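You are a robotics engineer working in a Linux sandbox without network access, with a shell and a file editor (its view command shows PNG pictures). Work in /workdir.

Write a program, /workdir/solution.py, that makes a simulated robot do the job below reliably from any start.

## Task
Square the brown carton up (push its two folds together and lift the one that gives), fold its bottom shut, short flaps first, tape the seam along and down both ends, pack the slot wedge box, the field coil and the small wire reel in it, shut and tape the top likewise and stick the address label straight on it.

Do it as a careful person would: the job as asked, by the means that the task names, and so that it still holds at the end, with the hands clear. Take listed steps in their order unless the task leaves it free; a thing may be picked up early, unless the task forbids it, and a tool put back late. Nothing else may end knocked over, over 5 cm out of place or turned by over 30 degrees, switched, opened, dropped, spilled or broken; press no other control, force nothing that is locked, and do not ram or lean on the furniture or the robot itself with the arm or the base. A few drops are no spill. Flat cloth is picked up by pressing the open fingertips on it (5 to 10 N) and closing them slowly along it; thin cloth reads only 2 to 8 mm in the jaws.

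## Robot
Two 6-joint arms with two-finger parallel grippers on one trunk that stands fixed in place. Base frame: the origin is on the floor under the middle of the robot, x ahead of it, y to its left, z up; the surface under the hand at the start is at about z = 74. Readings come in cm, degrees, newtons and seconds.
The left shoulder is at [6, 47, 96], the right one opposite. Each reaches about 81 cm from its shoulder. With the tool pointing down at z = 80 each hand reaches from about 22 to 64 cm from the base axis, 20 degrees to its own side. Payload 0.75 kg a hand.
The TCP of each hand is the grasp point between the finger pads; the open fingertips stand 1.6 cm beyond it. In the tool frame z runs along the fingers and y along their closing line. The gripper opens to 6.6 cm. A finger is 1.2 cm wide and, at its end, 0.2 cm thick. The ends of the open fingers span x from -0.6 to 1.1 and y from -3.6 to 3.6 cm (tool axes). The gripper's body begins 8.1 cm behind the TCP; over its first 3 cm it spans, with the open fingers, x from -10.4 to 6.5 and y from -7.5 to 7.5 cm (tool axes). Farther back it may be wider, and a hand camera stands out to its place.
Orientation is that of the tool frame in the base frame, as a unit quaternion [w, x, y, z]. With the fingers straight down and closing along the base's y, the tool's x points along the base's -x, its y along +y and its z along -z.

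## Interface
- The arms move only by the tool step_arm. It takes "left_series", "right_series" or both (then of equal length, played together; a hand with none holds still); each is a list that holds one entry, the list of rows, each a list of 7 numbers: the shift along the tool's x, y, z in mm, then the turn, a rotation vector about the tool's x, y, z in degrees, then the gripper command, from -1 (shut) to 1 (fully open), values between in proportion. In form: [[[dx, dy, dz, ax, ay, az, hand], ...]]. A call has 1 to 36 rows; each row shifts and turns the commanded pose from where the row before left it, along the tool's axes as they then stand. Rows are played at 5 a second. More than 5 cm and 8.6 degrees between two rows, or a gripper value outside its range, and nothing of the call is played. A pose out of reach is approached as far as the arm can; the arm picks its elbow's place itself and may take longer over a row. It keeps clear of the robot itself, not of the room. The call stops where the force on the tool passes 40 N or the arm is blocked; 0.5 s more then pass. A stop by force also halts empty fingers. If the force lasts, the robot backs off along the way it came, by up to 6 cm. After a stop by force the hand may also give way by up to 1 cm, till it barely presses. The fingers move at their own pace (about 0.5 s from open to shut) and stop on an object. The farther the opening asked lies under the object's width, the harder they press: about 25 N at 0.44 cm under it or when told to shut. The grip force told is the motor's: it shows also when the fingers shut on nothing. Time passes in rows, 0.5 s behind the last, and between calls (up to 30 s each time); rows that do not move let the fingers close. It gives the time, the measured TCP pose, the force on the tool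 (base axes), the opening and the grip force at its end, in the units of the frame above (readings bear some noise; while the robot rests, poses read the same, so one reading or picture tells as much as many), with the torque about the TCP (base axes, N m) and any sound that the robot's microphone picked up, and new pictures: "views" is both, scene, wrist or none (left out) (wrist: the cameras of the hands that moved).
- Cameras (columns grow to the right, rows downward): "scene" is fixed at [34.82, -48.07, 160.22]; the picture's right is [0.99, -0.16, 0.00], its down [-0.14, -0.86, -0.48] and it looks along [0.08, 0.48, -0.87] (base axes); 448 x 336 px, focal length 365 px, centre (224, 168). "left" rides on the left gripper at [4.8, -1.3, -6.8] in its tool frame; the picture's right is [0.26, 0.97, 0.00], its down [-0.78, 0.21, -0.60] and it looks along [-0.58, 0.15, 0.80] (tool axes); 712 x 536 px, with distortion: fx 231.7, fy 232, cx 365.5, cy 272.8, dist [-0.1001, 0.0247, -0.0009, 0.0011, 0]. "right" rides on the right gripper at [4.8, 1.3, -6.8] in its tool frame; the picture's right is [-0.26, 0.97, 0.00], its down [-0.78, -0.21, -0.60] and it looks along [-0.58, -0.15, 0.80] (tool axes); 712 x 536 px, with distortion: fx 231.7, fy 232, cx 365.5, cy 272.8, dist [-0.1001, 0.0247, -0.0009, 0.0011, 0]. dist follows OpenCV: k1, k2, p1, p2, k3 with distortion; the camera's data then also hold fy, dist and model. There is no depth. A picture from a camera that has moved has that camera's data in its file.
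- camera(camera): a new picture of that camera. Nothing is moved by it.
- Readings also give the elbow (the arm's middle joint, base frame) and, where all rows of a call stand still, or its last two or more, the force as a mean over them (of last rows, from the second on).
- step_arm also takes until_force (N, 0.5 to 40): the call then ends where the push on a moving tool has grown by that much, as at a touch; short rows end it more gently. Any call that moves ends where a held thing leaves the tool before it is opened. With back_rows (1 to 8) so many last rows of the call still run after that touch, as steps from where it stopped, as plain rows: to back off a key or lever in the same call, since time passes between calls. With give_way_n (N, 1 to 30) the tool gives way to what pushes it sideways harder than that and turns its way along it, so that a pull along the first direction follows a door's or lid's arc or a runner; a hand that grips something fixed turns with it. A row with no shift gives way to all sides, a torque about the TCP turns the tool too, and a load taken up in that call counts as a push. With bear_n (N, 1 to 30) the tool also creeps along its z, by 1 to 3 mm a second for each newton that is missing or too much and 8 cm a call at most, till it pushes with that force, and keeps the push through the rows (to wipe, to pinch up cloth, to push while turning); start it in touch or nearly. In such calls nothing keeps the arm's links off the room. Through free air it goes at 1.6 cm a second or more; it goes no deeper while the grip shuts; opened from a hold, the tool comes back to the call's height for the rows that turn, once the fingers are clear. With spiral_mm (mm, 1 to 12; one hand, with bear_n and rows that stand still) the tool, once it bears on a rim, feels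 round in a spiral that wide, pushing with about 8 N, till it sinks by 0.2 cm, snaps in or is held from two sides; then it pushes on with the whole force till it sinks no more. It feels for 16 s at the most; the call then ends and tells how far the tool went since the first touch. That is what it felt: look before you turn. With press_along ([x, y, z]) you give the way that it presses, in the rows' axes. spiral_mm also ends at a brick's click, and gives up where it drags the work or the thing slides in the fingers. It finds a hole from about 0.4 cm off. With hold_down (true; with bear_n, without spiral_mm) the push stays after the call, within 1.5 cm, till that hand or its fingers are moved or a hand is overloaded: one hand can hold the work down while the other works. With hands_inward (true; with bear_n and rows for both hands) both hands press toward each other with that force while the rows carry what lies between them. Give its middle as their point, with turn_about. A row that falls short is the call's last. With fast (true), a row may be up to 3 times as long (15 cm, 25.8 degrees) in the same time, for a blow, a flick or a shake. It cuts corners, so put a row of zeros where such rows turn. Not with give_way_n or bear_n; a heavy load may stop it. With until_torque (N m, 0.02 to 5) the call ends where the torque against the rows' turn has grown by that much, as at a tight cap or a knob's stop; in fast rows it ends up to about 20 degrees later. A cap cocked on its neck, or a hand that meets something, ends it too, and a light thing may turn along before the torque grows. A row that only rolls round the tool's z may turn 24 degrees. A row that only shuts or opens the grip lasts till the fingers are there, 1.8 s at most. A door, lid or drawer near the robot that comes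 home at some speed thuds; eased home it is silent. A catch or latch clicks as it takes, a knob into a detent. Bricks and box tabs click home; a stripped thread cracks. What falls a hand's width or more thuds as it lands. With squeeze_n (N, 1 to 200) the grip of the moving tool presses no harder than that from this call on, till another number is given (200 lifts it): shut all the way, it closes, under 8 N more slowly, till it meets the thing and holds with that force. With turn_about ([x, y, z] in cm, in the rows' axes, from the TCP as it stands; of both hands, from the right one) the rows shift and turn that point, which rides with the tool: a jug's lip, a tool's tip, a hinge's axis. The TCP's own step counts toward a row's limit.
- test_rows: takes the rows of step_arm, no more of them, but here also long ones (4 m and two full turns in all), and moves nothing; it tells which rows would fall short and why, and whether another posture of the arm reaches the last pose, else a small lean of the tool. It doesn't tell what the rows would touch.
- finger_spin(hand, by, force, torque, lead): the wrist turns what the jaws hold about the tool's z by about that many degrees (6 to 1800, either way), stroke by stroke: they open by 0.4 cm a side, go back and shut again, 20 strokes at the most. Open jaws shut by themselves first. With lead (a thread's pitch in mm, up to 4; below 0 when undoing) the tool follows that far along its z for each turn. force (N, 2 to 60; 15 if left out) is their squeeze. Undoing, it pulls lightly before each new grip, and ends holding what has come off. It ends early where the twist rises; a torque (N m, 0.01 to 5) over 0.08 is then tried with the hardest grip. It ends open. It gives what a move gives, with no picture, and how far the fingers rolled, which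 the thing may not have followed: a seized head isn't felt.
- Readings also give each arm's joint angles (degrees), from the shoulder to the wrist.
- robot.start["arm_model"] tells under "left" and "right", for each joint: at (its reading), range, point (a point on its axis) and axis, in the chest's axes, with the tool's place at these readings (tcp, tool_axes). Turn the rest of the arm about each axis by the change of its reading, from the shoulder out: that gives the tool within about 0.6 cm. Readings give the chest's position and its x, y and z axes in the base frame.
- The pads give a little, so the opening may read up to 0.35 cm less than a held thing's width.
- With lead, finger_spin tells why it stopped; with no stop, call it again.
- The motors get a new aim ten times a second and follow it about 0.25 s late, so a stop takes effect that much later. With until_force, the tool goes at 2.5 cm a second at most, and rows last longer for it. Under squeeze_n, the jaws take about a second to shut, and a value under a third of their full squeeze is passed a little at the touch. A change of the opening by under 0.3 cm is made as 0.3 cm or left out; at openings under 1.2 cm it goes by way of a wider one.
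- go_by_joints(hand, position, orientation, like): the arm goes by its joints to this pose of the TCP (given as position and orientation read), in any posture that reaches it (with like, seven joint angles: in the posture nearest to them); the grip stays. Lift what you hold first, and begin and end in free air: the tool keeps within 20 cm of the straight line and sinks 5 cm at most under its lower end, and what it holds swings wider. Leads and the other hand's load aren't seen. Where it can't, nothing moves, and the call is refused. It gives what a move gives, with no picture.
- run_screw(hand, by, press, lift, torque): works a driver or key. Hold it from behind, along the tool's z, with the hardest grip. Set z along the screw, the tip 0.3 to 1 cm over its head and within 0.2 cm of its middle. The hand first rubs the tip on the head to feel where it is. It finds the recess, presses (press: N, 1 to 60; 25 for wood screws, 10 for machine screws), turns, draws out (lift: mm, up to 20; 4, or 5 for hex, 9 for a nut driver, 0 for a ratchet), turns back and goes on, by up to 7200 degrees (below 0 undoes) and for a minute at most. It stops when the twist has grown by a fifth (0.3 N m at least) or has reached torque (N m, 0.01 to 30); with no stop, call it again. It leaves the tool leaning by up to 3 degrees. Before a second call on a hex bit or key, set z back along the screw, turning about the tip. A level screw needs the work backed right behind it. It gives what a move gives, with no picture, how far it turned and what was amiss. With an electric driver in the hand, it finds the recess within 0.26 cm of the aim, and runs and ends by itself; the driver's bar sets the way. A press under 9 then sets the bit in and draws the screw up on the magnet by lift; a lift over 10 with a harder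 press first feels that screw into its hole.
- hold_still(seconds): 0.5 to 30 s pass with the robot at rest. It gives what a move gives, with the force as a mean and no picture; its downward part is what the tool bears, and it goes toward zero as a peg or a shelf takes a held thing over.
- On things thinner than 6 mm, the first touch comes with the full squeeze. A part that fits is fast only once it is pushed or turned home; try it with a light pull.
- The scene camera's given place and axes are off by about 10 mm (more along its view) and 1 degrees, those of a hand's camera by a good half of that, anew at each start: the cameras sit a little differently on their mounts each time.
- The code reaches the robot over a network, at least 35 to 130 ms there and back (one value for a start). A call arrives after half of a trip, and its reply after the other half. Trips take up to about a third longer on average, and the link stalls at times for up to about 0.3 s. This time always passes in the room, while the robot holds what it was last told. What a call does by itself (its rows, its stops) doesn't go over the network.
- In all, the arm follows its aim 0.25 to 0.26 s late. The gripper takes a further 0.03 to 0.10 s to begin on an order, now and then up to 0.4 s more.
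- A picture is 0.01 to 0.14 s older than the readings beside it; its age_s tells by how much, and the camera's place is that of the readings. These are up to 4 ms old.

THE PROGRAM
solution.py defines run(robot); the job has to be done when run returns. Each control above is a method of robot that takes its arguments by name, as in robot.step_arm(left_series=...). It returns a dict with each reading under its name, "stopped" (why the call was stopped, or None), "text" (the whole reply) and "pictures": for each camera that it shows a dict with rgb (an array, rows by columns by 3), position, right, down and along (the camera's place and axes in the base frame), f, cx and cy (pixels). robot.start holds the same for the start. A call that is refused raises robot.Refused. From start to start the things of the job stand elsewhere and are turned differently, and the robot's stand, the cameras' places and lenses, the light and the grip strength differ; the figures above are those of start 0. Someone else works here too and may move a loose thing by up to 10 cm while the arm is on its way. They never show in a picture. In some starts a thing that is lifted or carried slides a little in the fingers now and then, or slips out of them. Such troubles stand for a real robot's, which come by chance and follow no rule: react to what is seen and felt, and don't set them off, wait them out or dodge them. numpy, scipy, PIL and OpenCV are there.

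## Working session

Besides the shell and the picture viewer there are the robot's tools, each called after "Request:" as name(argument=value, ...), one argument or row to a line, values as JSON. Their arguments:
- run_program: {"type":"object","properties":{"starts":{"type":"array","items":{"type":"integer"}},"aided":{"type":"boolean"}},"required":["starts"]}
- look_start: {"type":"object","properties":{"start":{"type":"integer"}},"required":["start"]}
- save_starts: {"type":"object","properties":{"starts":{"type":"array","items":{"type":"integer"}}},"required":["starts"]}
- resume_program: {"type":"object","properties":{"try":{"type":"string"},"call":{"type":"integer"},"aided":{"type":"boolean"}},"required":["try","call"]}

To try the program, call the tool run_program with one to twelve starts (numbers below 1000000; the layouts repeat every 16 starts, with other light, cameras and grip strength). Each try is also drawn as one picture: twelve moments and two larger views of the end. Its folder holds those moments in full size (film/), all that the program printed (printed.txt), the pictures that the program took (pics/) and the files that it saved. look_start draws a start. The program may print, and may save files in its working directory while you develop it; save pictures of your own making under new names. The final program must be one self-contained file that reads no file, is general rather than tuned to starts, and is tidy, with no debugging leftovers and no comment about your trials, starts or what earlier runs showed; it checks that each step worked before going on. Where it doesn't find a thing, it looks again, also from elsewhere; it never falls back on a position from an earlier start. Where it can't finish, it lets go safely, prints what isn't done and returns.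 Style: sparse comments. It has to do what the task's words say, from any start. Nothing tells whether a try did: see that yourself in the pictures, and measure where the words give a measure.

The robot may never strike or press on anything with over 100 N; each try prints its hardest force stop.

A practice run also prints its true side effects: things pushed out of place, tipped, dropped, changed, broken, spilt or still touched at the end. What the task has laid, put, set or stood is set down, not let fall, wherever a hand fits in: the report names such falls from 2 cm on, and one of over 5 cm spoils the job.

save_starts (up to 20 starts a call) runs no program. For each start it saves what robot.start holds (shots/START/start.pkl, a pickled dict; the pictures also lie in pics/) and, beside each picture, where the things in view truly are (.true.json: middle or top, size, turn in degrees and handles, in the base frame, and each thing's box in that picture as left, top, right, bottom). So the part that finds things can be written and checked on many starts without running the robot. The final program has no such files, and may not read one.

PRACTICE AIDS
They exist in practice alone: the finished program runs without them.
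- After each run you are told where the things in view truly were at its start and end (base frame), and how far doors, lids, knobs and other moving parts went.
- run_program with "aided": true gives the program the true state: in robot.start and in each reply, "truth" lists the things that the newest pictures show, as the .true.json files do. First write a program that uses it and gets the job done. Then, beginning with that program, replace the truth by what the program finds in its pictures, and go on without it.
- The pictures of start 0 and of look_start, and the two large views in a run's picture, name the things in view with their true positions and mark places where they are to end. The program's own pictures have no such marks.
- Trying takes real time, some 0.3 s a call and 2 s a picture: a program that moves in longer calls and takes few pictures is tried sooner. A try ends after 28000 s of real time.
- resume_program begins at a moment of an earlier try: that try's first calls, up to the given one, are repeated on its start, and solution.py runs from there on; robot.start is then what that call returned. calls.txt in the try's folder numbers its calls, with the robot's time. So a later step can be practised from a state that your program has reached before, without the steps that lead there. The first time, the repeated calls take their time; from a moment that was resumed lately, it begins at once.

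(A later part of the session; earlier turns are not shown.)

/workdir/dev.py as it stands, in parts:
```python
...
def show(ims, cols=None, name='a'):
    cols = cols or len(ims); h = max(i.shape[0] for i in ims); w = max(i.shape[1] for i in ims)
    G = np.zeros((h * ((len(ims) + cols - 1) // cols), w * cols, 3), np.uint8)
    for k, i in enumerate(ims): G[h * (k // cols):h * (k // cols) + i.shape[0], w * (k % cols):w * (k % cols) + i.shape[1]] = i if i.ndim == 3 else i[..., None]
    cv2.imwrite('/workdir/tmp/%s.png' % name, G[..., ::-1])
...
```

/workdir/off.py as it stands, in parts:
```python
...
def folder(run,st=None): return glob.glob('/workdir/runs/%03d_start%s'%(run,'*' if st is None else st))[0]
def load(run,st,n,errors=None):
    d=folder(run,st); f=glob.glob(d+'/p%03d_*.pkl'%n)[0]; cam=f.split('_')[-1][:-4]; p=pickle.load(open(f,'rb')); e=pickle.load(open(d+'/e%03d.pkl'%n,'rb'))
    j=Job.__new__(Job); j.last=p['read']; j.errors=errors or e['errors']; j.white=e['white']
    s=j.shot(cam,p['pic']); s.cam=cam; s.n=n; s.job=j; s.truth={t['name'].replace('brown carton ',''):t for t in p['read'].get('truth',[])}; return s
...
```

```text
truly, at the start (base frame, cm): brown carton middle [45.4, 7.6, 74.2], turned -81.0 degrees; slot wedge box middle [41.5, 34.0, 76.1], turned -99.0 degrees; brown carton inside top [41.0, 6.9, 81.8], turned -81.0 degrees; field coil middle [51.1, 37.3, 76.2], turned -99.0 degrees; small wire reel middle [49.6, 27.7, 76.5], turned -99.0 degrees; address label middle [35.3, -31.1, 81.5], turned -56.0 degrees; brown carton back bottom flap middle [38.8, -8.6, 75.1], turned to 0.0 degrees (shut 90.0, open 0.0); brown carton front bottom flap middle [36.6, 6.2, 74.2], turned to 0.0 degrees (shut 90.0, open 0.0); brown carton left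 bottom flap middle [36.5, 9.3, 74.8], turned to 0.0 degrees (shut 90.0, open 0.0); brown carton back wall middle [47.6, -7.2, 75.1], turned to 178.0 degrees (shut 90.0, open 0.0); packing board middle [46.2, 33.3, 74.3], turned -99.0 degrees; brown carton left wall middle [44.9, 10.6, 74.8], turned to 2.0 degrees (shut 90.0, open 0.0); brown carton back top flap middle [56.4, -5.9, 75.1], turned to 0.0 degrees (shut 90.0, open 0.0); label feeder middle [38.0, -29.3, 77.7], turned -56.0 degrees; brown carton front top flap middle [54.1, 8.9, 74.2], turned to 0.0 degrees (shut 90.0, open 0.0); brown carton left top flap middle [53.3, 11.8, 74.8], turned to 0.0 degrees (shut 90.0, open 0.0)
truly, at the end (base frame, cm): brown carton middle [43.3, 10.3, 74.2], turned -88.0 degrees; slot wedge box middle [41.5, 34.0, 76.1], turned -99.0 degrees; brown carton inside top [38.9, 10.2, 81.8], turned -88.0 degrees; field coil middle [51.1, 37.3, 76.2], turned -99.0 degrees; small wire reel middle [49.6, 27.7, 76.5], turned -99.0 degrees; address label middle [35.3, -31.1, 81.5], turned -56.0 degrees; brown carton back wall middle [43.3, 11.1, 89.5], turned to 87.2 degrees (shut 90.0, open 0.0); brown carton right wall middle [43.7, 0.0, 81.9], turned to 92.8 degrees (shut 90.0, open 0.0); brown carton back bottom flap middle [34.4, 10.8, 89.5], turned to 0.0 degrees (shut 90.0, open 0.0); brown carton right bottom flap middle [35.2, -0.2, 81.8], turned to 0.0 degrees (shut 90.0, open 0.0); brown carton back top flap middle [52.2, 11.4, 89.5], turned to 0.0 degrees (shut 90.0, open 0.0); brown carton right top flap middle [52.1, 0.3, 81.8], turned to -0.0 degrees (shut 90.0, open 0.0); brown carton left wall middle [43.0, 21.4, 81.9], turned to 92.8 degrees (shut 90.0, open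 0.0); brown carton left bottom flap middle [34.5, 21.1, 81.8], turned to 0.0 degrees (shut 90.0, open 0.0); brown carton front bottom flap middle [34.4, 10.0, 74.2], turned to 0.1 degrees (shut 90.0, open 0.0); brown carton left top flap middle [51.5, 21.7, 81.9], turned to 0.0 degrees (shut 90.0, open 0.0)
truly, parts that move: brown carton back bottom flap turns from 90 (shut) to 0 (open) degrees: 0 at the start, 0 to 0 on the way, 0 at the end; brown carton front bottom flap turns from 90 (shut) to 0 (open) degrees: 0 at the start, 0 to 0.1 on the way, 0.1 at the end; brown carton left bottom flap turns from 90 (shut) to 0 (open) degrees: 0 at the start, 0 to 0 on the way, 0 at the end; brown carton back wall turns from 90 (shut) to 0 (open) degrees: 178 at the start, 87.2 to 178 on the way, 87.2 at the end; brown carton left wall turns from 90 (shut) to 0 (open) degrees: 2 at the start, 2 to 92.8 on the way, 92.8 at the end; brown carton back top flap turns from 90 (shut) to 0 (open) degrees: 0 at the start, 0 to 0 on the way, 0 at the end; brown carton front top flap turns from 90 (shut) to 0 (open) degrees: 0 at the start, 0 to 0 on the way, 0 at the end; brown carton left top flap turns from 90 (shut) to 0 (open) degrees: 0 at the start, 0 to 0 on the way, 0 at the end

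start 26: the program ran to its end; ended at 307 s after 215 calls; force stops 0; side effects: pk wedges is still touched; picture: runs/079_start26/film.png
truly, at the start (base frame, cm): brown carton middle [44.3, 7.2, 74.2], turned -88.0 degrees; slot wedge box middle [40.8, 30.9, 76.1], turned -87.0 degrees; brown carton inside top [39.8, 7.0, 81.8], turned -88.0 degrees; field coil middle [49.5, 36.1, 76.2], turned -87.0 degrees; small wire reel middle [50.0, 26.3, 76.5], turned -87.0 degrees; address label middle [35.6, -31.9, 81.5], turned -89.0 degrees; brown carton back bottom flap middle [36.0, -8.2, 75.1], turned to 0.0 degrees (shut 90.0, open 0.0); packing board middle [45.6, 31.1, 74.3], turned -87.0 degrees; brown carton front bottom flap middle [35.4, 6.8, 74.2], turned to 0.0 degrees (shut 90.0, open 0.0); brown carton back wall middle [44.9, -7.8, 75.1], turned to 178.0 degrees (shut 90.0, open 0.0); brown carton left bottom flap middle [35.7, 9.8, 74.8], turned to 0.0 degrees (shut 90.0, open 0.0); brown carton left wall middle [44.2, 10.2, 74.8], turned to 2.0 degrees (shut 90.0, open 0.0); brown carton back top flap middle [53.8, -7.4, 75.1], turned to 0.0 degrees (shut 90.0, open 0.0); brown carton front top flap middle [53.2, 7.5, 74.2], turned to 0.0 degrees (shut 90.0, open 0.0); brown carton left top flap middle [52.6, 10.5, 74.8], turned to 0.0 degrees (shut 90.0, open 0.0); label feeder middle [38.9, -31.8, 77.7], turned -89.0 degrees
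truly, at the end (base frame, cm): brown carton middle [42.4, 0.8, 79.2], turned -57.0 degrees; slot wedge box middle [41.0, 30.5, 96.2], turned -88.0 degrees; brown carton inside top [35.9, -3.4, 74.8], turned -57.0 degrees; field coil middle [49.5, 36.1, 76.2], turned -87.0 degrees; small wire reel middle [50.0, 26.3, 76.5], turned -87.0 degrees; address label middle [35.6, -31.9, 81.5], turned -89.0 degrees; packing board middle [45.6, 31.1, 74.3], turned -87.0 degrees; brown carton right top flap middle [41.9, -12.5, 87.7], turned to 0.5 degrees (shut 90.0, open 0.0); brown carton back top flap middle [29.4, -8.4, 88.1], turned to -7.8 degrees (shut 90.0, open 0.0); label feeder middle [38.9, -31.8, 77.7], turned -89.0 degrees; brown carton left top flap middle [30.3, 5.3, 87.7], turned to 0.6 degrees (shut 90.0, open 0.0); brown carton front top flap middle [42.8, 1.1, 88.1], turned to -8.0 degrees (shut 90.0, open 0.0); brown carton right wall middle [41.9, -12.6, 79.2], turned to 87.6 degrees (shut 90.0, open 0.0); brown carton back wall middle [29.8, -8.1, 79.2], turned to 92.4 degrees (shut 90.0, open 0.0); brown carton left wall middle [30.2, 5.3, 79.2], turned to 87.6 degrees (shut 90.0, open 0.0); brown carton right bottom flap middle [39.7, -9.5, 74.6], turned to 89.9 degrees (shut 90.0, open 0.0)
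truly, parts that move: brown carton back bottom flap turns from 90 (shut) to 0 (open) degrees: 0 at the start, -1.5 to 90.3 on the way, 90.1 at the end; brown carton front bottom flap turns from 90 (shut) to 0 (open) degrees: 0 at the start, -1.5 to 90.4 on the way, 90.2 at the end; brown carton back wall turns from 90 (shut) to 0 (open) degrees: 178 at the start, 45 to 178 on the way, 92.4 at the end; brown carton left bottom flap turns from 90 (shut) to 0 (open) degrees: 0 at the start, -1.4 to 168.8 on the way, 89.9 at the end; brown carton left wall turns from 90 (shut) to 0 (open) degrees: 2 at the start, 2 to 135 on the way, 87.6 at the end; brown carton back top flap turns from 90 (shut) to 0 (open) degrees: 0 at the start, -22.3 to 4 on the way, -7.8 at the end; brown carton front top flap turns from 90 (shut) to 0 (open) degrees: 0 at the start, -22.1 to 1.4 on the way, -8 at the end; brown carton left top flap turns from 90 (shut) to 0 (open) degrees: 0 at the start, 0 to 1.6 on the way, 0.6 at the end

start 27: the program ran to its end; ended at 298 s after 208 calls; force stops 0; side effects: pk wedges is still touched; picture: runs/079_start27/film.png
truly, at the start (base frame, cm): slot wedge box middle [41.8, 34.1, 76.1], turned -100.0 degrees; brown carton inside top [39.2, 11.0, 81.8], turned -122.0 degrees; field coil middle [51.5, 37.3, 76.2], turned -100.0 degrees; small wire reel middle [49.8, 27.7, 76.5], turned -100.0 degrees; address label middle [37.2, -32.2, 81.5], turned -101.0 degrees; brown carton back bottom flap middle [27.5, 0.7, 75.1], turned to 0.0 degrees (shut 90.0, open 0.0); brown carton back wall middle [35.1, -4.0, 75.1], turned to 178.0 degrees (shut 90.0, open 0.0); brown carton right wall middle [33.5, -6.6, 74.4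], turned to 2.0 degrees (shut 90.0, open 0.0); packing board middle [46.5, 33.3, 74.3], turned -100.0 degrees; brown carton left bottom flap middle [37.4, 15.7, 74.8], turned to 0.0 degrees (shut 90.0, open 0.0); brown carton back top flap middle [42.6, -8.7, 75.1], turned to 0.0 degrees (shut 90.0, open 0.0); brown carton right top flap middle [40.7, -11.1, 74.4], turned to -0.0 degrees (shut 90.0, open 0.0); brown carton front bottom flap middle [35.5, 13.4, 74.2], turned to 0.0 degrees (shut 90.0, open 0.0); brown carton left wall middle [44.6, 11.2, 74.8], turned to 2.0 degrees (shut 90.0, open 0.0); brown carton front top flap middle [50.5, 4.0, 74.2], turned to 0.0 degrees (shut 90.0, open 0.0); brown carton left top flap middle [51.8, 6.7, 74.8], turned to 0.0 degrees (shut 90.0, open 0.0)
truly, at the end (base frame, cm): brown carton middle [41.4, 1.4, 79.2], turned -43.0 degrees; slot wedge box middle [42.1, 34.2, 96.4], turned -99.0 degrees; field coil middle [51.5, 37.3, 76.2], turned -100.0 degrees; small wire reel middle [49.8, 27.7, 76.5], turned -100.0 degrees; address label middle [37.2, -32.2, 81.5], turned -101.0 degrees; packing board middle [46.5, 33.3, 74.3], turned -100.0 degrees; brown carton back top flap middle [31.0, -10.5, 88.1], turned to -7.3 degrees (shut 90.0, open 0.0); label feeder middle [40.4, -32.9, 77.7], turned -101.0 degrees; brown carton back wall middle [31.3, -10.2, 79.2], turned to 91.9 degrees (shut 90.0, open 0.0); brown carton front top flap middle [41.7, 1.8, 88.1], turned to -7.3 degrees (shut 90.0, open 0.0); brown carton left top flap middle [28.5, 2.8, 87.7], turned to 0.8 degrees (shut 90.0, open 0.0); blue tape gun middle [55.8, -35.2, 76.9], turned 89.0 degrees; brown carton left wall middle [28.5, 2.9, 79.2], turned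 to 88.1 degrees (shut 90.0, open 0.0)
truly, parts that move: brown carton back bottom flap turns from 90 (shut) to 0 (open) degrees: 0 at the start, -1.5 to 90.4 on the way, 90.2 at the end; brown carton back wall turns from 90 (shut) to 0 (open) degrees: 178 at the start, 45 to 178 on the way, 91.9 at the end; brown carton right wall turns from 90 (shut) to 0 (open) degrees: 2 at the start, 2 to 135 on the way, 88.1 at the end; brown carton left bottom flap turns from 90 (shut) to 0 (open) degrees: 0 at the start, 0 to 169 on the way, 89.9 at the end; brown carton back top flap turns from 90 (shut) to 0 (open) degrees: 0 at the start, -22.3 to 6.7 on the way, -7.3 at the end; brown carton right top flap turns from 90 (shut) to 0 (open) degrees: -0 at the start, -0.2 to 1.6 on the way, 0 at the end; brown carton front bottom flap turns from 90 (shut) to 0 (open) degrees: 0 at the start, -1.5 to 90.4 on the way, 90.2 at the end; brown carton left wall turns from 90 (shut) to 0 (open) degrees: 2 at the start, 2 to 135 on the way, 88.1 at the end
```

```bash
cd /workdir; for d in runs/079_start*; do echo "=== $(basename $d)"; tail -n 5 $d/log.txt | cut -c1-200; done
```

```text
=== 079_start16
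#136 mv t=189.5 | R[17.9 8.4 105.9] F[-8 27 -0] w2.3 heard: snap
#137 mv t=191.1 | R[21.2 6.4 108.2] F[-6 24 3] w2.3
   ~ cut #138  | carton [31.4 -10.1 86.6] yaw -31 tilt 90 pe gun [24.7 3.6 102.4] yaw -28 tilt 92 lag [-0.2 -0.0 -0.4] [-0.6 -0.0 0.1] ROLLER read [11.0 -0.3 -4.0] true [12.8 -1.2 -4.5] tq -0.8
#139 mv t=193.1 | R[15.1 9.5 107.4] F[2 -22 -11] w2.3
FAILED tape the right hand cannot reach [ 20.   6. 121.] 
=== 079_start17
   cpu 0.4 == checkpoint stand_up2 call 181
>> set_in_place2
#182 mv t=266.6 | L[40.9 3.6 97.3] F[-11 12 -3] w4.0 | R[25.4 -4.2 97.3] F[7 12 1] w4.0
   FIT box [183, 184, 185] [42.4 2.3 88.1 -2.1 0.3 1.0 -1.3 0.8] grade 0.87 [[238, 267], [43, 74], [135, 136]] surprise 1 TRUE [42.1 2.1 88.4]  
FAILED set_in_place the left hand cannot reach [50.  6. 97.] 
=== 079_start18
#238 mv t=346.8 | L[42.0 9.5 91.5] F[-1 -12 29] w0.0 | R[38.0 -9.6 89.4] F[2 3 -5] w0.0
#239 mv t=348.7 | L[40.1 7.8 95.5] F[0 -0 -7] w0.0 | R[40.8 -5.7 98.5] F[-13 -13 -5] w0.0
#240 mv t=349.9 | L[40.1 7.8 95.8] F[-6 6 -4] w6.6 | R[40.7 -5.7 98.5] F[-16 -15 -5] w6.6
   FIT box [241, 242, 243] [42.3 4.5 145.7 0.5 4.2 2.5 10.2 0.2] grade 0.75 [[209, 227], [30, 147], [231, 250]] surprise 3 TRUE [45.0 8.3 145.9] frtf=5.1 
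FAILED pack the long flaps did not stay open 
=== 079_start19
#133 mv t=195.7 | R[17.8 8.1 106.1] F[-8 24 1] w2.3 heard: snap
#134 mv t=197.5 | R[21.2 6.2 108.3] F[-6 20 5] w2.3
   ~ cut #135  | carton [31.7 -9.5 86.6] yaw -29 tilt 90 pe gun [24.7 3.9 102.5] yaw -23 tilt 93 lag [0.0 0.1 -0.4] [-0.8 0.0 -0.4] ROLLER read [10.8 -0.5 -3.5] true [13.0 -1.4 -4.4] tq -0.8
#136 mv t=199.7 | R[15.1 9.2 107.1] F[3 -21 -10] w2.3
FAILED tape the right hand cannot reach [ 20.   6. 120.] 
=== 079_start20
#100 mv t=129.0 | R[60.1 -45.2 79.3] F[3 -0 4] w5.0
#101 mv t=130.4 | R[60.2 -45.2 76.3] F[-18 3 5] w5.0
#102 mv t=131.9 | R[60.3 -45.2 76.3] F[1 -1 5] w2.3
#103 mv t=133.9 | R[60.2 -45.4 83.2] F[4 -1 -12] w2.2
FAILED tape the right hand cannot reach [ 61. -45.  97.] 
=== 079_start21
#225 mv t=313.3 | L[38.9 5.6 91.6] F[2 -4 17] w0.0 | R[32.1 -9.6 90.2] F[1 2 5] w0.0
#226 mv t=315.4 | L[38.2 6.2 91.5] F[2 2 27] w0.0 | R[35.9 -11.0 90.2] F[0 0 8] w0.0
#227 mv t=317.6 | L[39.0 6.8 91.5] F[3 5 26] w3.9 | R[36.1 -11.6 90.3] F[3 -1 6] w3.9
#228 mv t=318.8 | L[36.6 5.6 95.3] F[-0 -1 -6] w4.0 | R[36.0 -11.0 96.1] F[2 2 -6] w4.0
FAILED set_in_place the carton could not be set in place 
=== 079_start22
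#62 mv t=83.4 | L[29.1 8.8 111.4] F[6 -10 5] w4.0 | R[29.0 -10.1 111.6] F[7 10 6] w3.9
   FIT box [63, 64, 65] [42.5 3.3 85.9 -0.5 -1.2 0.4 -1.7 22.5] grade 0.44 [[43, 250], [249, 348], [107, 310]] surprise 5 TRUE [46.9 2.1 87.3] baw=98.2 lew=81.8 riw=81.8 
#66 mv t=87.1 | L[35.4 9.7 111.3] F[-8 8 -7] w4.0 | R[35.4 -10.4 111.7] F[-9 -6 -7] w3.9
   FIT box [67, 68, 69] [45.0 -10.3 121.8 -13.2 3.8 7.0 15.2 2.0] grade 0.36 [[142, 310], [73, 312], [89, 229]] surprise 5 TRUE [46.9 2.1 87.3] baw=98.2 lew=81.8 riw=81.8 
FAILED set_in_place the carton was not found 
=== 079_start23
#210 mv t=309.4 | L[41.3 30.5 81.2] F[2 1 5] w6.6
#211 mv t=310.8 | L[41.4 30.4 77.5] F[1 0 5] w6.6
#212 mv t=312.2 | L[41.4 30.4 77.5] F[4 -0 6] w4.1
#213 mv t=314.7 | L[41.4 30.5 97.3] F[1 0 -6] w4.1
FAILED pack the left hand cannot reach [32. -3. 97.] 
=== 079_start24
#209 mv t=308.4 | L[41.1 4.8 90.3] F[-14 6 -0] w0.0 | R[30.0 -13.1 90.8] F[14 12 -0] w0.0
#210 mv t=310.2 | L[37.9 3.2 98.3] F[2 -1 -6] w0.0 | R[33.5 -10.9 98.9] F[1 2 -7] w0.0
#211 mv t=311.4 | L[37.9 3.1 98.5] F[8 -10 0] w6.6 | R[33.6 -10.9 99.2] F[5 5 -3] w6.6
   FIT box [212, 213, 214] [36.1 -3.1 112.7 -2.7 4.0 -9.2 -1.5 -6.9] grade 0.80 [[117, 125], [135, 187], [74, 93]] surprise 3 TRUE [35.9 -3.7 113.4] batf=-8 frtf=-8.1 
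FAILED pack the long flaps did not stay open 
=== 079_start25
#35 mv t=40.6 | L[40.8 22.4 78.0] F[2 1 2] w0.0 | R[42.0 2.8 91.8] F[-9 -12 9] w6.5
   ~ 95 #36  | carton [43.3 10.3 74.2] yaw -88 tilt 0 lag [-0.2 -0.4 0.2] [-0.5 0.2 -0.1] 
#37 mv t=43.4 | L[41.4 33.2 96.5] F[1 0 -7] w0.0
   ~ alone #38 baw=87.2 lew=92.8 riw=92.8 | carton [43.3 10.3 74.2] yaw -88 tilt 0 lag [0.0 0.0 0.0] [-0.5 0.2 -0.1] 
FAILED square_up the right hand cannot reach [41. 12. 88.] 
=== 079_start26
#212 mv t=301.6 | L[40.8 30.3 81.2] F[-1 0 4] w6.6
#213 mv t=302.9 | L[40.8 30.4 77.4] F[-3 1 4] w6.6
#214 mv t=304.3 | L[41.0 30.3 77.4] F[-0 1 5] w4.1
#215 mv t=306.6 | L[41.0 30.1 97.5] F[1 -0 -7] w4.1
FAILED pack the left hand cannot reach [33. -3. 97.] 
=== 079_start27
#205 mv t=292.6 | L[41.6 33.8 81.2] F[2 1 4] w6.6
#206 mv t=294.0 | L[41.5 33.7 77.1] F[-7 2 5] w6.6
#207 mv t=295.4 | L[41.6 33.6 77.1] F[-2 1 2] w4.1
#208 mv t=297.7 | L[42.0 33.6 97.4] F[0 -0 -8] w4.1
FAILED pack the left hand cannot reach [32. -4. 97.] 
```

```bash
cd /workdir && for s in 17 18 21; do echo "=== $s"; sed -n '/>> turn_over/,$p' runs/079_start$s/log.txt | cut -c1-190 | head -34; done; echo === 22; sed -n '/~ 135/,$p' runs/079_start22/log.txt | cut -c1-190 | head -24
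```

```text
=== 17
>> turn_over
#155 mv t=224.6 | L[18.8 2.0 93.5] F[1 13 1] w0.0 | R[48.3 -16.0 95.9] F[-3 -1 3] w0.0
   FIT box [156, 157, 158] [35.5 -3.2 148.7 2.2 83.9 87.8 84.5 87.9] grade 0.96 [[338, 345], [155, 165], [145, 156]] surprise 1 TRUE [35.2 -3.5 148.4]  
#159 mv t=226.5 | L[21.0 1.3 86.4] F[-1 14 2] w0.0 | R[47.1 -15.0 88.3] F[3 -0 4] w0.0
#160 mv t=227.3 | L[20.7 1.2 86.4] F[-0 -0 -6] w0.0
#161 mv t=228.8 | L[23.0 0.2 87.0] F[-6 18 5] w0.0 | R[44.4 -13.0 87.9] F[18 2 -1] w0.0
#162 mv t=235.8 | L[45.0 12.6 87.5] F[-18 20 6] w0.0 | R[46.1 -11.5 88.0] F[8 -10 5] w0.0
   ~ hanging #163  | carton [46.8 0.9 89.9] yaw -88 tilt 149 lag [0.1 0.0 -0.4] [-0.5 0.3 -0.2] 
#164 mv t=237.5 | L[45.4 15.4 85.8] F[19 -8 -7] w0.0 | R[45.6 -13.7 86.1] F[17 7 -6] w0.0
#165 mv t=238.9 | L[45.1 17.5 94.7] F[-0 -1 -6] w0.0 | R[45.4 -15.9 95.4] F[0 0 -6] w0.0
#166 mv t=239.8 | L[45.0 17.5 98.3] F[1 -0 -7] w0.0 | R[45.2 -16.1 99.0] F[1 1 -6] w0.0
#167 mv t=243.2 | L[32.2 9.5 100.3] F[6 -11 1] w4.6 | R[32.3 -13.3 100.2] F[7 8 1] w4.7
   FIT box [168, 169, 170] [36.5 0.8 92.8 1.9] grade 0.95 [[267, 273], [123, 136], [192, 202]] surprise 1 TRUE mid [36.2 0.8 81.8] 93  
   cpu 0.7 == checkpoint turn_over call 170
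>> stand_up2
#171 mv t=246.6 | L[21.3 11.6 93.2] F[1 -2 3] w4.6 | R[22.1 -11.7 92.8] F[0 2 4] w4.7
#172 mv t=249.4 | L[21.5 11.9 84.6] F[0 2 3] w4.6 | R[22.2 -12.0 84.0] F[-1 -1 4] w4.7 left hand out of reach, approached as far as the arm can: row 11 (row 11: the arm would meet the robot'
   FIT box [173, 174, 175] [36.5 0.6 92.4 2.4] grade 0.88 [[229, 235], [32, 45], [29, 51]] surprise 0 TRUE mid [36.2 0.8 81.8] 93  
#176 mv t=250.8 | L[21.6 11.8 84.5] F[-1 -1 4] w4.6 | R[23.1 -11.8 83.9] F[-1 -7 4] w4.7 left hand out of reach, approached as far as the arm can: row 1 (row 1: the arm would meet the robot'
#177 mv t=252.5 | L[21.7 11.8 84.5] F[-1 -0 4] w0.0 | R[23.2 -11.8 83.9] F[-1 -6 3] w0.2
#178 mv t=258.2 | L[35.1 9.6 94.1] F[1 -1 1] w0.0 | R[35.3 -9.5 95.7] F[-4 -3 1] w0.2 stopped in row 24 (left hand): the force on the tool passed its limit at 42 N (the readings are from aft
   ~ upright #179 ritf=8.8 | carton [47.1 -0.6 87.1] yaw -94 tilt 125 lag [0.0 0.0 0.0] [0.0 0.0 0.0] 
#180 mv t=259.9 | L[35.0 9.5 94.1] F[6 -5 2] w4.6 | R[35.4 -9.5 95.7] F[3 2 2] w4.6
#181 mv t=261.2 | L[34.8 9.4 100.3] F[14 -14 4] w4.6 | R[35.0 -9.2 101.8] F[13 14 3] w4.6
   cpu 0.4 == checkpoint stand_up2 call 181
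>> set_in_place2
#182 mv t=266.6 | L[40.9 3.6 97.3] F[-11 12 -3] w4.0 | R[25.4 -4.2 97.3] F[7 12 1] w4.0
   FIT box [183, 184, 185] [42.4 2.3 88.1 -2.1 0.3 1.0 -1.3 0.8] grade 0.87 [[238, 267], [43, 74], [135, 136]] surprise 1 TRUE [42.1 2.1 88.4]  
FAILED set_in_place the left hand cannot reach [50.  6. 97.] 
=== 18
>> turn_over
#153 mv t=233.1 | L[19.1 0.5 94.6] F[1 9 1] w0.0 | R[49.1 -15.6 95.2] F[2 1 3] w0.0
   FIT box [154, 155, 156] [36.4 -3.3 149.3 3.0 84.0 88.1 85.3 88.2] grade 0.97 [[380, 387], [172, 179], [147, 155]] surprise 2 TRUE [36.2 -3.3 149.7]  
#157 mv t=235.2 | L[21.5 -0.3 87.6] F[0 13 2] w0.0 | R[47.7 -14.6 87.9] F[1 -0 4] w0.0
#158 mv t=236.1 | L[21.3 -0.4 87.3] F[-0 -17 -4] w0.0
#159 mv t=236.9 | L[21.2 -0.6 88.0] F[-0 -9 -6] w0.0
#160 mv t=238.6 | L[23.6 -1.3 88.2] F[-6 19 4] w0.0 | R[45.2 -12.5 87.4] F[12 1 0] w0.0
#161 mv t=245.6 | L[44.5 12.7 86.1] F[-17 19 3] w0.0 | R[45.7 -10.8 87.5] F[5 -11 7] w0.0
   ~ hanging #162  | carton [47.0 1.2 90.1] yaw -89 tilt 145 lag [0.0 -0.2 -0.2] [-0.2 -0.1 -0.3] 
#163 mv t=247.4 | L[44.5 15.2 84.5] F[18 -7 -7] w0.0 | R[45.5 -13.4 85.5] F[15 6 -6] w0.0
#164 mv t=248.9 | L[44.5 17.3 93.7] F[-1 -1 -7] w0.0 | R[45.5 -15.8 94.8] F[4 2 -6] w0.0
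#165 mv t=249.9 | L[44.6 17.3 97.2] F[2 -1 -6] w0.0 | R[45.5 -15.8 98.4] F[4 1 -6] w0.0
#166 mv t=253.4 | L[32.3 8.8 100.8] F[6 -11 1] w4.6 | R[32.1 -12.9 100.5] F[6 9 -1] w4.6
   FIT box [167, 168, 169] [34.9 1.0 92.5 2.3] grade 0.96 [[221, 238], [129, 129], [181, 189]] surprise 1 TRUE mid [34.8 1.2 81.8] 92  
   cpu 0.7 == checkpoint turn_over call 169
>> stand_up2
#170 mv t=257.1 | L[19.2 10.2 94.1] F[-0 -2 4] w4.6 | R[20.4 -10.5 93.1] F[-0 1 3] w4.6
#171 mv t=260.2 | L[19.1 10.3 84.8] F[-1 -2 4] w4.6 | R[20.5 -10.6 84.2] F[-2 1 4] w4.6 left hand out of reach, approached as far as the arm can: row 12 (row 12: the arm would meet the robot
   FIT box [172, 173, 174] [34.9 1.1 92.6 1.5] grade 0.95 [[295, 299], [17, 22], [10, 19]] surprise 0 TRUE mid [34.8 1.2 81.8] 92  
#175 mv t=261.6 | L[19.5 10.3 84.6] F[-0 -4 2] w4.6 | R[20.8 -10.6 84.1] F[-1 1 4] w4.6 left hand out of reach, approached as far as the arm can: row 1 (row 1: the arm would meet the robot's
#176 mv t=263.3 | L[19.5 10.3 84.6] F[0 -0 4] w0.0 | R[20.8 -10.7 84.1] F[-1 2 4] w0.0
#177 mv t=268.7 | L[35.6 10.6 90.3] F[9 -6 15] w0.0 | R[35.9 -11.0 90.6] F[2 -2 9] w0.0
   ~ upright #178  | carton [38.6 0.4 89.5] yaw -82 tilt 180 lag [-0.1 -0.2 -0.6] [-0.3 0.6 -0.1] 
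#179 mv t=270.5 | L[37.3 12.7 90.3] F[7 8 17] w4.4 | R[37.7 -13.4 90.6] F[6 -9 16] w4.3
#180 mv t=272.0 | L[38.0 12.8 95.6] F[16 -2 2] w4.4 | R[37.7 -13.2 95.7] F[15 -0 0] w4.4
   cpu 0.4 == checkpoint stand_up2 call 180
>> set_in_place2
#181 mv t=277.4 | L[38.9 1.1 97.6] F[-6 9 -0] w4.0 | R[23.4 -2.4 97.6] F[6 13 0] w4.0
   FIT box [182, 183, 184] [40.9 0.0 98.9 4.0 10.7 8.2 21.6 -2.6] grade 0.81 [[220, 252], [45, 76], [88, 107]] surprise 3 TRUE [45.5 1.1 98.1]  
#185 mv t=281.2 | L[47.7 4.2 96.8] F[-14 14 -5] w4.0 | R[34.5 -4.6 97.6] F[-8 -9 -3] w4.0
   FIT box [186, 187, 188] [40.8 0.0 98.3 2.5 16.8 15.2 13.5 -8.8] grade 0.62 [[146, 220], [28, 122], [127, 143]] surprise 22 TRUE [45.5 1.1 98.1]  
#189 mv t=283.6 | L[48.6 4.5 91.3] F[7 -5 17] w4.0 | R[35.3 -4.5 91.2] F[-1 -1 10] w4.0
#190 mv t=285.1 | L[48.0 3.8 91.3] F[-6 5 7] w0.0 | R[35.5 -4.6 91.0] F[3 2 6] w0.0
#191 mv t=289.1 | L[37.9 4.9 91.6] F[4 -1 23] w0.0 | R[35.4 -10.5 90.7] F[1 4 8] w0.0
=== 21
>> turn_over
#164 mv t=232.2 | L[19.8 2.7 93.5] F[1 14 -0] w0.0 | R[48.3 -14.6 93.8] F[2 0 3] w0.0
   FIT box [165, 166, 167] [36.4 -2.7 150.4 3.1 84.5 88.5 85.5 88.8] grade 0.97 [[490, 498], [219, 226], [151, 161]] surprise 2 TRUE [36.2 -3.0 149.8]  
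#168 mv t=233.9 | L[22.1 1.8 86.8] F[-1 14 2] w0.0 | R[46.6 -13.5 86.9] F[2 1 4] w0.0
#169 mv t=235.5 | L[24.2 0.7 86.9] F[-7 21 4] w0.0 | R[44.3 -11.9 86.3] F[20 4 0] w0.0
#170 mv t=242.5 | L[45.5 12.8 87.6] F[-19 19 2] w0.0 | R[44.8 -11.1 86.2] F[4 -10 6] w0.0
   ~ hanging #171  | carton [46.4 0.9 90.2] yaw -90 tilt 153 lag [0.1 -0.1 -0.0] [-0.4 0.2 -0.3] 
#172 mv t=244.2 | L[45.9 15.3 86.0] F[19 -8 -7] w0.0 | R[44.5 -13.5 84.2] F[17 8 -6] w0.0
#173 mv t=245.5 | L[45.6 17.6 95.3] F[1 -1 -7] w0.0 | R[44.6 -15.6 93.4] F[2 1 -5] w0.0
#174 mv t=246.5 | L[45.5 17.7 98.7] F[0 -0 -7] w0.0 | R[44.6 -15.6 97.2] F[2 2 -5] w0.0
#175 mv t=249.9 | L[32.5 9.9 100.2] F[6 -12 1] w4.7 | R[32.0 -12.5 100.0] F[7 8 0] w4.6
   FIT box [176, 177, 178] [37.5 0.8 92.5 2.4] grade 0.95 [[215, 218], [130, 151], [204, 209]] surprise 1 TRUE mid [37.4 0.9 81.8] 92  
   cpu 0.6 == checkpoint turn_over call 178
>> stand_up2
#179 mv t=253.3 | L[22.6 12.2 93.0] F[-1 -1 3] w4.7 | R[23.1 -9.7 93.6] F[-0 2 3] w4.6
#180 mv t=256.1 | L[22.8 12.4 84.5] F[-1 -3 4] w4.7 | R[23.0 -9.7 84.9] F[-2 1 4] w4.6 left hand out of reach, approached as far as the arm can: row 11 (row 11: the arm would meet the robot'
   FIT box [181, 182, 183] [37.5 1.1 92.9 1.5] grade 0.95 [[433, 440], [30, 31], [29, 47]] surprise 1 TRUE mid [37.4 0.9 81.8] 92  
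#184 mv t=257.2 | L[23.0 12.4 84.4] F[-1 -3 4] w4.7 | R[23.9 -9.7 84.6] F[-1 -8 5] w4.6 left hand out of reach, approached as far as the arm can: row 1 (row 1: the arm would meet the robot's
#185 mv t=258.9 | L[23.1 12.5 84.3] F[1 1 1] w0.0 | R[23.9 -9.6 84.6] F[-0 -1 0] w0.0 stopped in row 3 (right hand): the held thing left the tool; the commanded pose is now the measured one
#186 mv t=264.3 | L[35.6 10.7 91.7] F[-6 6 13] w0.0 | R[35.5 -11.0 90.0] F[2 0 4] w0.0
   ~ upright #187 frtf=3.9 | carton [40.3 2.4 89.5] yaw -95 tilt 180 lag [0.1 -0.3 -1.1] [0.0 0.3 -0.4] 
#188 mv t=266.3 | L[36.2 11.1 91.7] F[2 3 13] w4.5 | R[36.0 -11.7 90.1] F[4 -1 3] w4.5
#189 mv t=267.8 | L[35.3 10.4 96.4] F[13 -14 2] w4.6 | R[35.5 -10.8 95.8] F[13 14 1] w4.6
   cpu 0.4 == checkpoint stand_up2 call 189
>> set_in_place2
#190 mv t=273.2 | L[41.1 3.8 97.5] F[-12 13 -3] w4.0 | R[25.9 -4.0 96.5] F[7 12 0] w4.0
   FIT box [191, 192, 193] [36.3 2.1 85.3 -3.3 0.0 9.0 1.8 -1.9] grade 0.68 [[220, 272], [38, 126], [155, 205]] surprise 12 TRUE [40.9 1.0 85.4]  
#194 mv t=276.7 | L[44.7 5.4 97.3] F[-16 14 -5] w4.0 | R[29.2 -1.2 96.7] F[-6 -11 -1] w4.0
   FIT box [195, 196, 197] [36.1 1.9 85.0 -1.6 0.1 7.7 9.3 -10.7] grade 0.75 [[252, 306], [81, 160], [143, 169]] surprise 26 TRUE [40.9 1.0 85.4]  
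#198 mv t=278.9 | L[45.4 4.9 91.9] F[6 -3 18] w4.1 | R[29.1 -1.5 90.2] F[0 0 9] w4.0
#199 mv t=280.2 | L[45.1 4.3 91.9] F[6 -7 13] w0.0 | R[29.3 -1.6 89.9] F[-1 -3 5] w0.0
#200 mv t=284.9 | L[38.5 6.0 91.5] F[2 2 26] w0.0 | R[34.6 -11.5 90.1] F[-0 3 10] w0.0
#201 mv t=286.3 | L[39.5 6.7 91.5] F[1 10 23] w3.9 | R[35.3 -12.6 89.9] F[-4 -8 10] w3.9
#202 mv t=287.4 | L[36.5 5.2 95.4] F[0 -2 -6] w4.0 | R[35.1 -12.0 95.8] F[1 1 -5] w4.0
=== 22
   ~ 135 #40 baw=45 lew=135 riw=135 | carton [43.0 8.9 74.2] yaw -88 tilt 0 lag [-0.1 0.0 -0.2] [-0.7 -0.1 -0.8] 
#41 mv t=50.4 | R[41.5 -1.3 100.0] F[0 0 -6] w6.6
#42 mv t=51.1 | L[40.9 31.5 97.9] F[1 1 -6] w0.0
#43 mv t=54.3 | L[31.7 15.9 100.3] F[7 -8 1] w4.6 | R[31.9 -5.9 99.6] F[7 11 0] w4.6
   FIT box [44, 45, 46] [42.9 7.4 91.3 -2.1] grade 0.96 [[259, 269], [336, 360], [252, 257]] surprise 3 TRUE mid [42.5 7.2 81.9] 92 baw=92.7 lew=87.3 riw=87.3 
   cpu 0.9 == checkpoint square_up call 46
>> stand_up
#47 mv t=58.1 | L[26.7 16.5 93.2] F[1 -1 3] w4.6 | R[28.2 -4.7 93.1] F[0 1 3] w4.6
#48 mv t=60.9 | L[26.8 17.0 84.4] F[-0 -3 4] w4.6 | R[28.7 -5.1 84.2] F[-2 -4 4] w4.6 left hand out of reach, approached as far as the arm can: row 11 (row 11: the arm would meet the robot's
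   FIT box [49, 50, 51] [42.8 7.4 91.7 -2.6] grade 0.94 [[304, 309], [216, 252], [228, 239]] surprise 4 TRUE mid [42.5 7.2 81.9] 92 baw=92.7 lew=87.3 riw=87.3 
#52 mv t=62.1 | L[27.1 17.1 84.1] F[-2 6 4] w4.6 | R[29.7 -4.8 84.2] F[-2 -9 3] w4.6 left hand out of reach, approached as far as the arm can: row 1 (row 1: the arm would meet the robot's bo
#53 mv t=63.6 | L[27.2 17.1 84.0] F[-0 4 3] w0.0 | R[29.7 -4.6 84.2] F[-1 -4 2] w0.2
#54 mv t=69.3 | L[34.5 9.6 98.8] F[1 -4 21] w0.0 | R[35.2 -10.8 100.3] F[9 8 34] w0.3
   ~ upright #55 babf=9.7 baw=97.2 frtf=9.1 lew=82.8 ribf=-5.6 ritf=3.1 riw=82.8 | carton [34.7 1.9 83.8] yaw -91 tilt 56 lag [0.6 0.5 -1.9] [0.2 0.1 -2.4] 
#56 mv t=70.9 | L[35.3 10.2 97.0] F[4 -2 4] w4.6 | R[35.4 -11.1 97.6] F[3 2 4] w4.6
#57 mv t=72.3 | L[35.2 9.8 102.9] F[14 -15 5] w4.6 | R[35.0 -10.8 103.2] F[12 12 4] w4.6
   cpu 0.4 == checkpoint stand_up call 57
>> set_in_place
#58 mv t=77.7 | L[40.9 3.1 104.7] F[-12 15 -7] w4.0 | R[25.6 -4.1 104.4] F[8 14 4] w3.9
   FIT box [59, 60, 61] [35.9 8.0 112.8 8.0 -13.9 -1.2 3.9 -31.5] grade 0.18 [[110, 343], [12, 202], [22, 240]] surprise 6 TRUE [46.9 2.1 87.3] baw=98.2 lew=81.8 riw=81.8 
#62 mv t=83.4 | L[29.1 8.8 111.4] F[6 -10 5] w4.0 | R[29.0 -10.1 111.6] F[7 10 6] w3.9
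   FIT box [63, 64, 65] [42.5 3.3 85.9 -0.5 -1.2 0.4 -1.7 22.5] grade 0.44 [[43, 250], [249, 348], [107, 310]] surprise 5 TRUE [46.9 2.1 87.3] baw=98.2 lew=81.8 riw=81.8 
#66 mv t=87.1 | L[35.4 9.7 111.3] F[-8 8 -7] w4.0 | R[35.4 -10.4 111.7] F[-9 -6 -7] w3.9
   FIT box [67, 68, 69] [45.0 -10.3 121.8 -13.2 3.8 7.0 15.2 2.0] grade 0.36 [[142, 310], [73, 312], [89, 229]] surprise 5 TRUE [46.9 2.1 87.3] baw=98.2 lew=81.8 riw=81.8 
```

```bash
cd /workdir && python3 - <<'EOF'
from off import *
ims=[]
for run,st,ns in ((79,17,[156,157,163,168]),(79,18,[154,155,162,167]),(78,8,[150,151,156,161])):
    for n in ns:
        f=glob.glob(folder(run,st)+'/p%03d_*.pkl'%n)[0]; d=pickle.load(open(f,'rb')); im=d['pic']['rgb']
        im=im[90:330,90:410] if im.shape[1]<700 else im[::-1,::-1]
        im=cv2.resize(np.ascontiguousarray(im),(440,330),interpolation=cv2.INTER_AREA); cv2.putText(im,'%d/%d'%(st,n),(4,16),0,.55,(255,255,0),2); ims.append(im)
        if n==ns[2]: print(st,[(t['name'][13:],t['centre']) for t in d['read']['truth'] if 'wall' in t['name'] or 'top flap' in t['name']])
show(ims,4)
EOF
sed -n '/>> turn_over/,/checkpoint/p' runs/078_start8/log.txt | cut -c1-150; for s in 23 24 26 27; do sed -n '/>> turn_over/,/checkpoint/p' runs/079_start$s/log.txt | grep -E "hanging|FIT" | cut -c1-150; done
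```

```text
17 [('right wall', [43.2, -10.2, 83.3]), ('left wall', [42.6, 11.2, 83.3]), ('right top flap', [35.9, -10.4, 87.7]), ('left top flap', [35.3, 11.0, 87.7]), ('front top flap', [39.2, 0.6, 94.4]), ('back wall', [39.0, 0.2, 76.7])]
18 [('left wall', [42.5, 11.7, 84.2]), ('right wall', [42.8, -9.6, 83.3]), ('right top flap', [35.8, -9.9, 88.2]), ('left top flap', [35.5, 11.5, 89.0]), ('front top flap', [39.6, 0.9, 95.1]), ('back wall', [38.3, 0.9, 77.4])]
8 [('right wall', [43.8, -10.0, 82.8]), ('left wall', [43.4, 11.4, 83.0]), ('right top flap', [35.5, -10.1, 84.7]), ('left top flap', [35.1, 11.2, 84.9]), ('front top flap', [36.6, 0.7, 92.3]), ('back wall', [41.9, 0.5, 75.4]), ('back top flap', [33.3, 0.3, 77.4])]
>> turn_over
#149 mv t=218.1 | L[18.6 2.2 92.8] F[-0 11 1] w0.0 | R[49.4 -16.3 96.2] F[-4 -2 3] w0.0
   FIT box [150, 151, 152] [35.9 -3.4 149.3 2.6 84.8 88.4 82.9 88.8] grade 0.94 [[322, 326], [168, 175], [127, 152]] surprise 4 TRUE [35.9 -3.5 149.2]
#153 mv t=219.8 | L[21.0 1.4 86.0] F[-1 12 3] w0.0 | R[48.1 -15.0 89.3] F[2 0 5] w0.0
#154 mv t=221.4 | L[23.2 0.3 86.4] F[-7 16 2] w0.0 | R[45.6 -13.2 88.5] F[20 4 1] w0.0
#155 mv t=228.5 | L[45.7 12.7 87.8] F[-17 17 1] w0.0 | R[46.0 -11.6 88.2] F[3 -10 3] w0.0
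   ~ hanging #156  | carton [45.3 0.9 90.4] yaw -89 tilt 167 lag [0.1 -0.2 0.1] [0.1 0.1 0.1] 
#157 mv t=230.2 | L[45.9 15.1 86.4] F[18 -8 -6] w0.0 | R[46.4 -14.1 86.6] F[18 7 -8] w0.0
#158 mv t=231.6 | L[45.5 17.5 95.6] F[2 -1 -6] w0.0 | R[46.0 -16.3 95.7] F[-0 1 -6] w0.0
#159 mv t=232.6 | L[45.6 17.6 99.1] F[2 -2 -6] w0.0 | R[45.8 -16.6 99.5] F[1 1 -6] w0.0
#160 mv t=236.1 | L[32.0 9.6 100.2] F[6 -11 0] w4.6 | R[32.5 -13.8 100.1] F[8 9 1] w4.6
   FIT box [161, 162, 163] [44.0 0.6 90.5 1.8] grade 0.90 [[304, 308], [162, 212], [260, 287]] surprise 2 TRUE mid [43.9 0.8 81.8] 91  
   cpu 0.7 == checkpoint turn_over call 163
   FIT box [151, 152, 153] [35.4 -3.6 146.7 2.5 84.1 87.6 84.3 88.5] grade 0.97 [[424, 427], [182, 193], [156, 164]] surprise 5 TRUE [35.1 -3.4 147.2]
   ~ hanging #158  | carton [45.0 1.1 90.5] yaw -89 tilt 166 lag [0.3 0.1 -0.1] [-0.0 0.1 -0.2] 
   FIT box [163, 164, 165] [43.7 0.6 90.0 1.9] grade 0.88 [[238, 267], [178, 219], [275, 298]] surprise 2 TRUE mid [43.3 1.0 81.8] 90  
   FIT box [153, 154, 155] [35.3 -3.5 148.8 3.2 84.9 88.8 82.7 87.7] grade 0.95 [[351, 355], [162, 176], [144, 163]] surprise 5 TRUE [35.2 -3.8 148.5]
   ~ hanging #159  | carton [45.0 0.7 90.3] yaw -90 tilt 169 lag [0.0 -0.0 0.1] [0.1 0.1 0.2] 
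   FIT box [164, 165, 166] [44.1 0.3 90.0 3.0] grade 0.91 [[382, 391], [166, 216], [265, 290]] surprise 2 TRUE mid [43.8 0.5 81.8] 90  
   FIT box [153, 154, 155] [35.4 -3.9 147.4 2.1 84.2 87.5 90.0 87.8] grade 0.89 [[233, 274], [167, 188], [143, 149]] surprise 1 TRUE [35.2 -3.7 147.7]
   ~ hanging #160  | carton [45.2 1.3 90.3] yaw -91 tilt 169 lag [-0.3 -0.2 0.2] [-0.1 0.1 -0.1] 
   FIT box [165, 166, 167] [44.1 0.6 89.6 2.9] grade 0.91 [[307, 311], [186, 225], [255, 283]] surprise 1 TRUE mid [43.8 1.0 81.8] 90  
   FIT box [155, 156, 157] [35.7 -3.3 148.1 2.5 90.0 87.7 85.2 88.2] grade 0.97 [[256, 256], [167, 170], [131, 148]] surprise 2 TRUE [36.2 -3.8 148.2]
   ~ hanging #161  | carton [46.0 0.7 90.5] yaw -89 tilt 166 lag [0.1 0.0 0.1] [0.0 0.0 -0.2] 
   FIT box [166, 167, 168] [43.8 0.7 90.5 1.6] grade 0.86 [[256, 275], [158, 217], [229, 259]] surprise 3 TRUE mid [44.1 0.6 81.8] 91  
```

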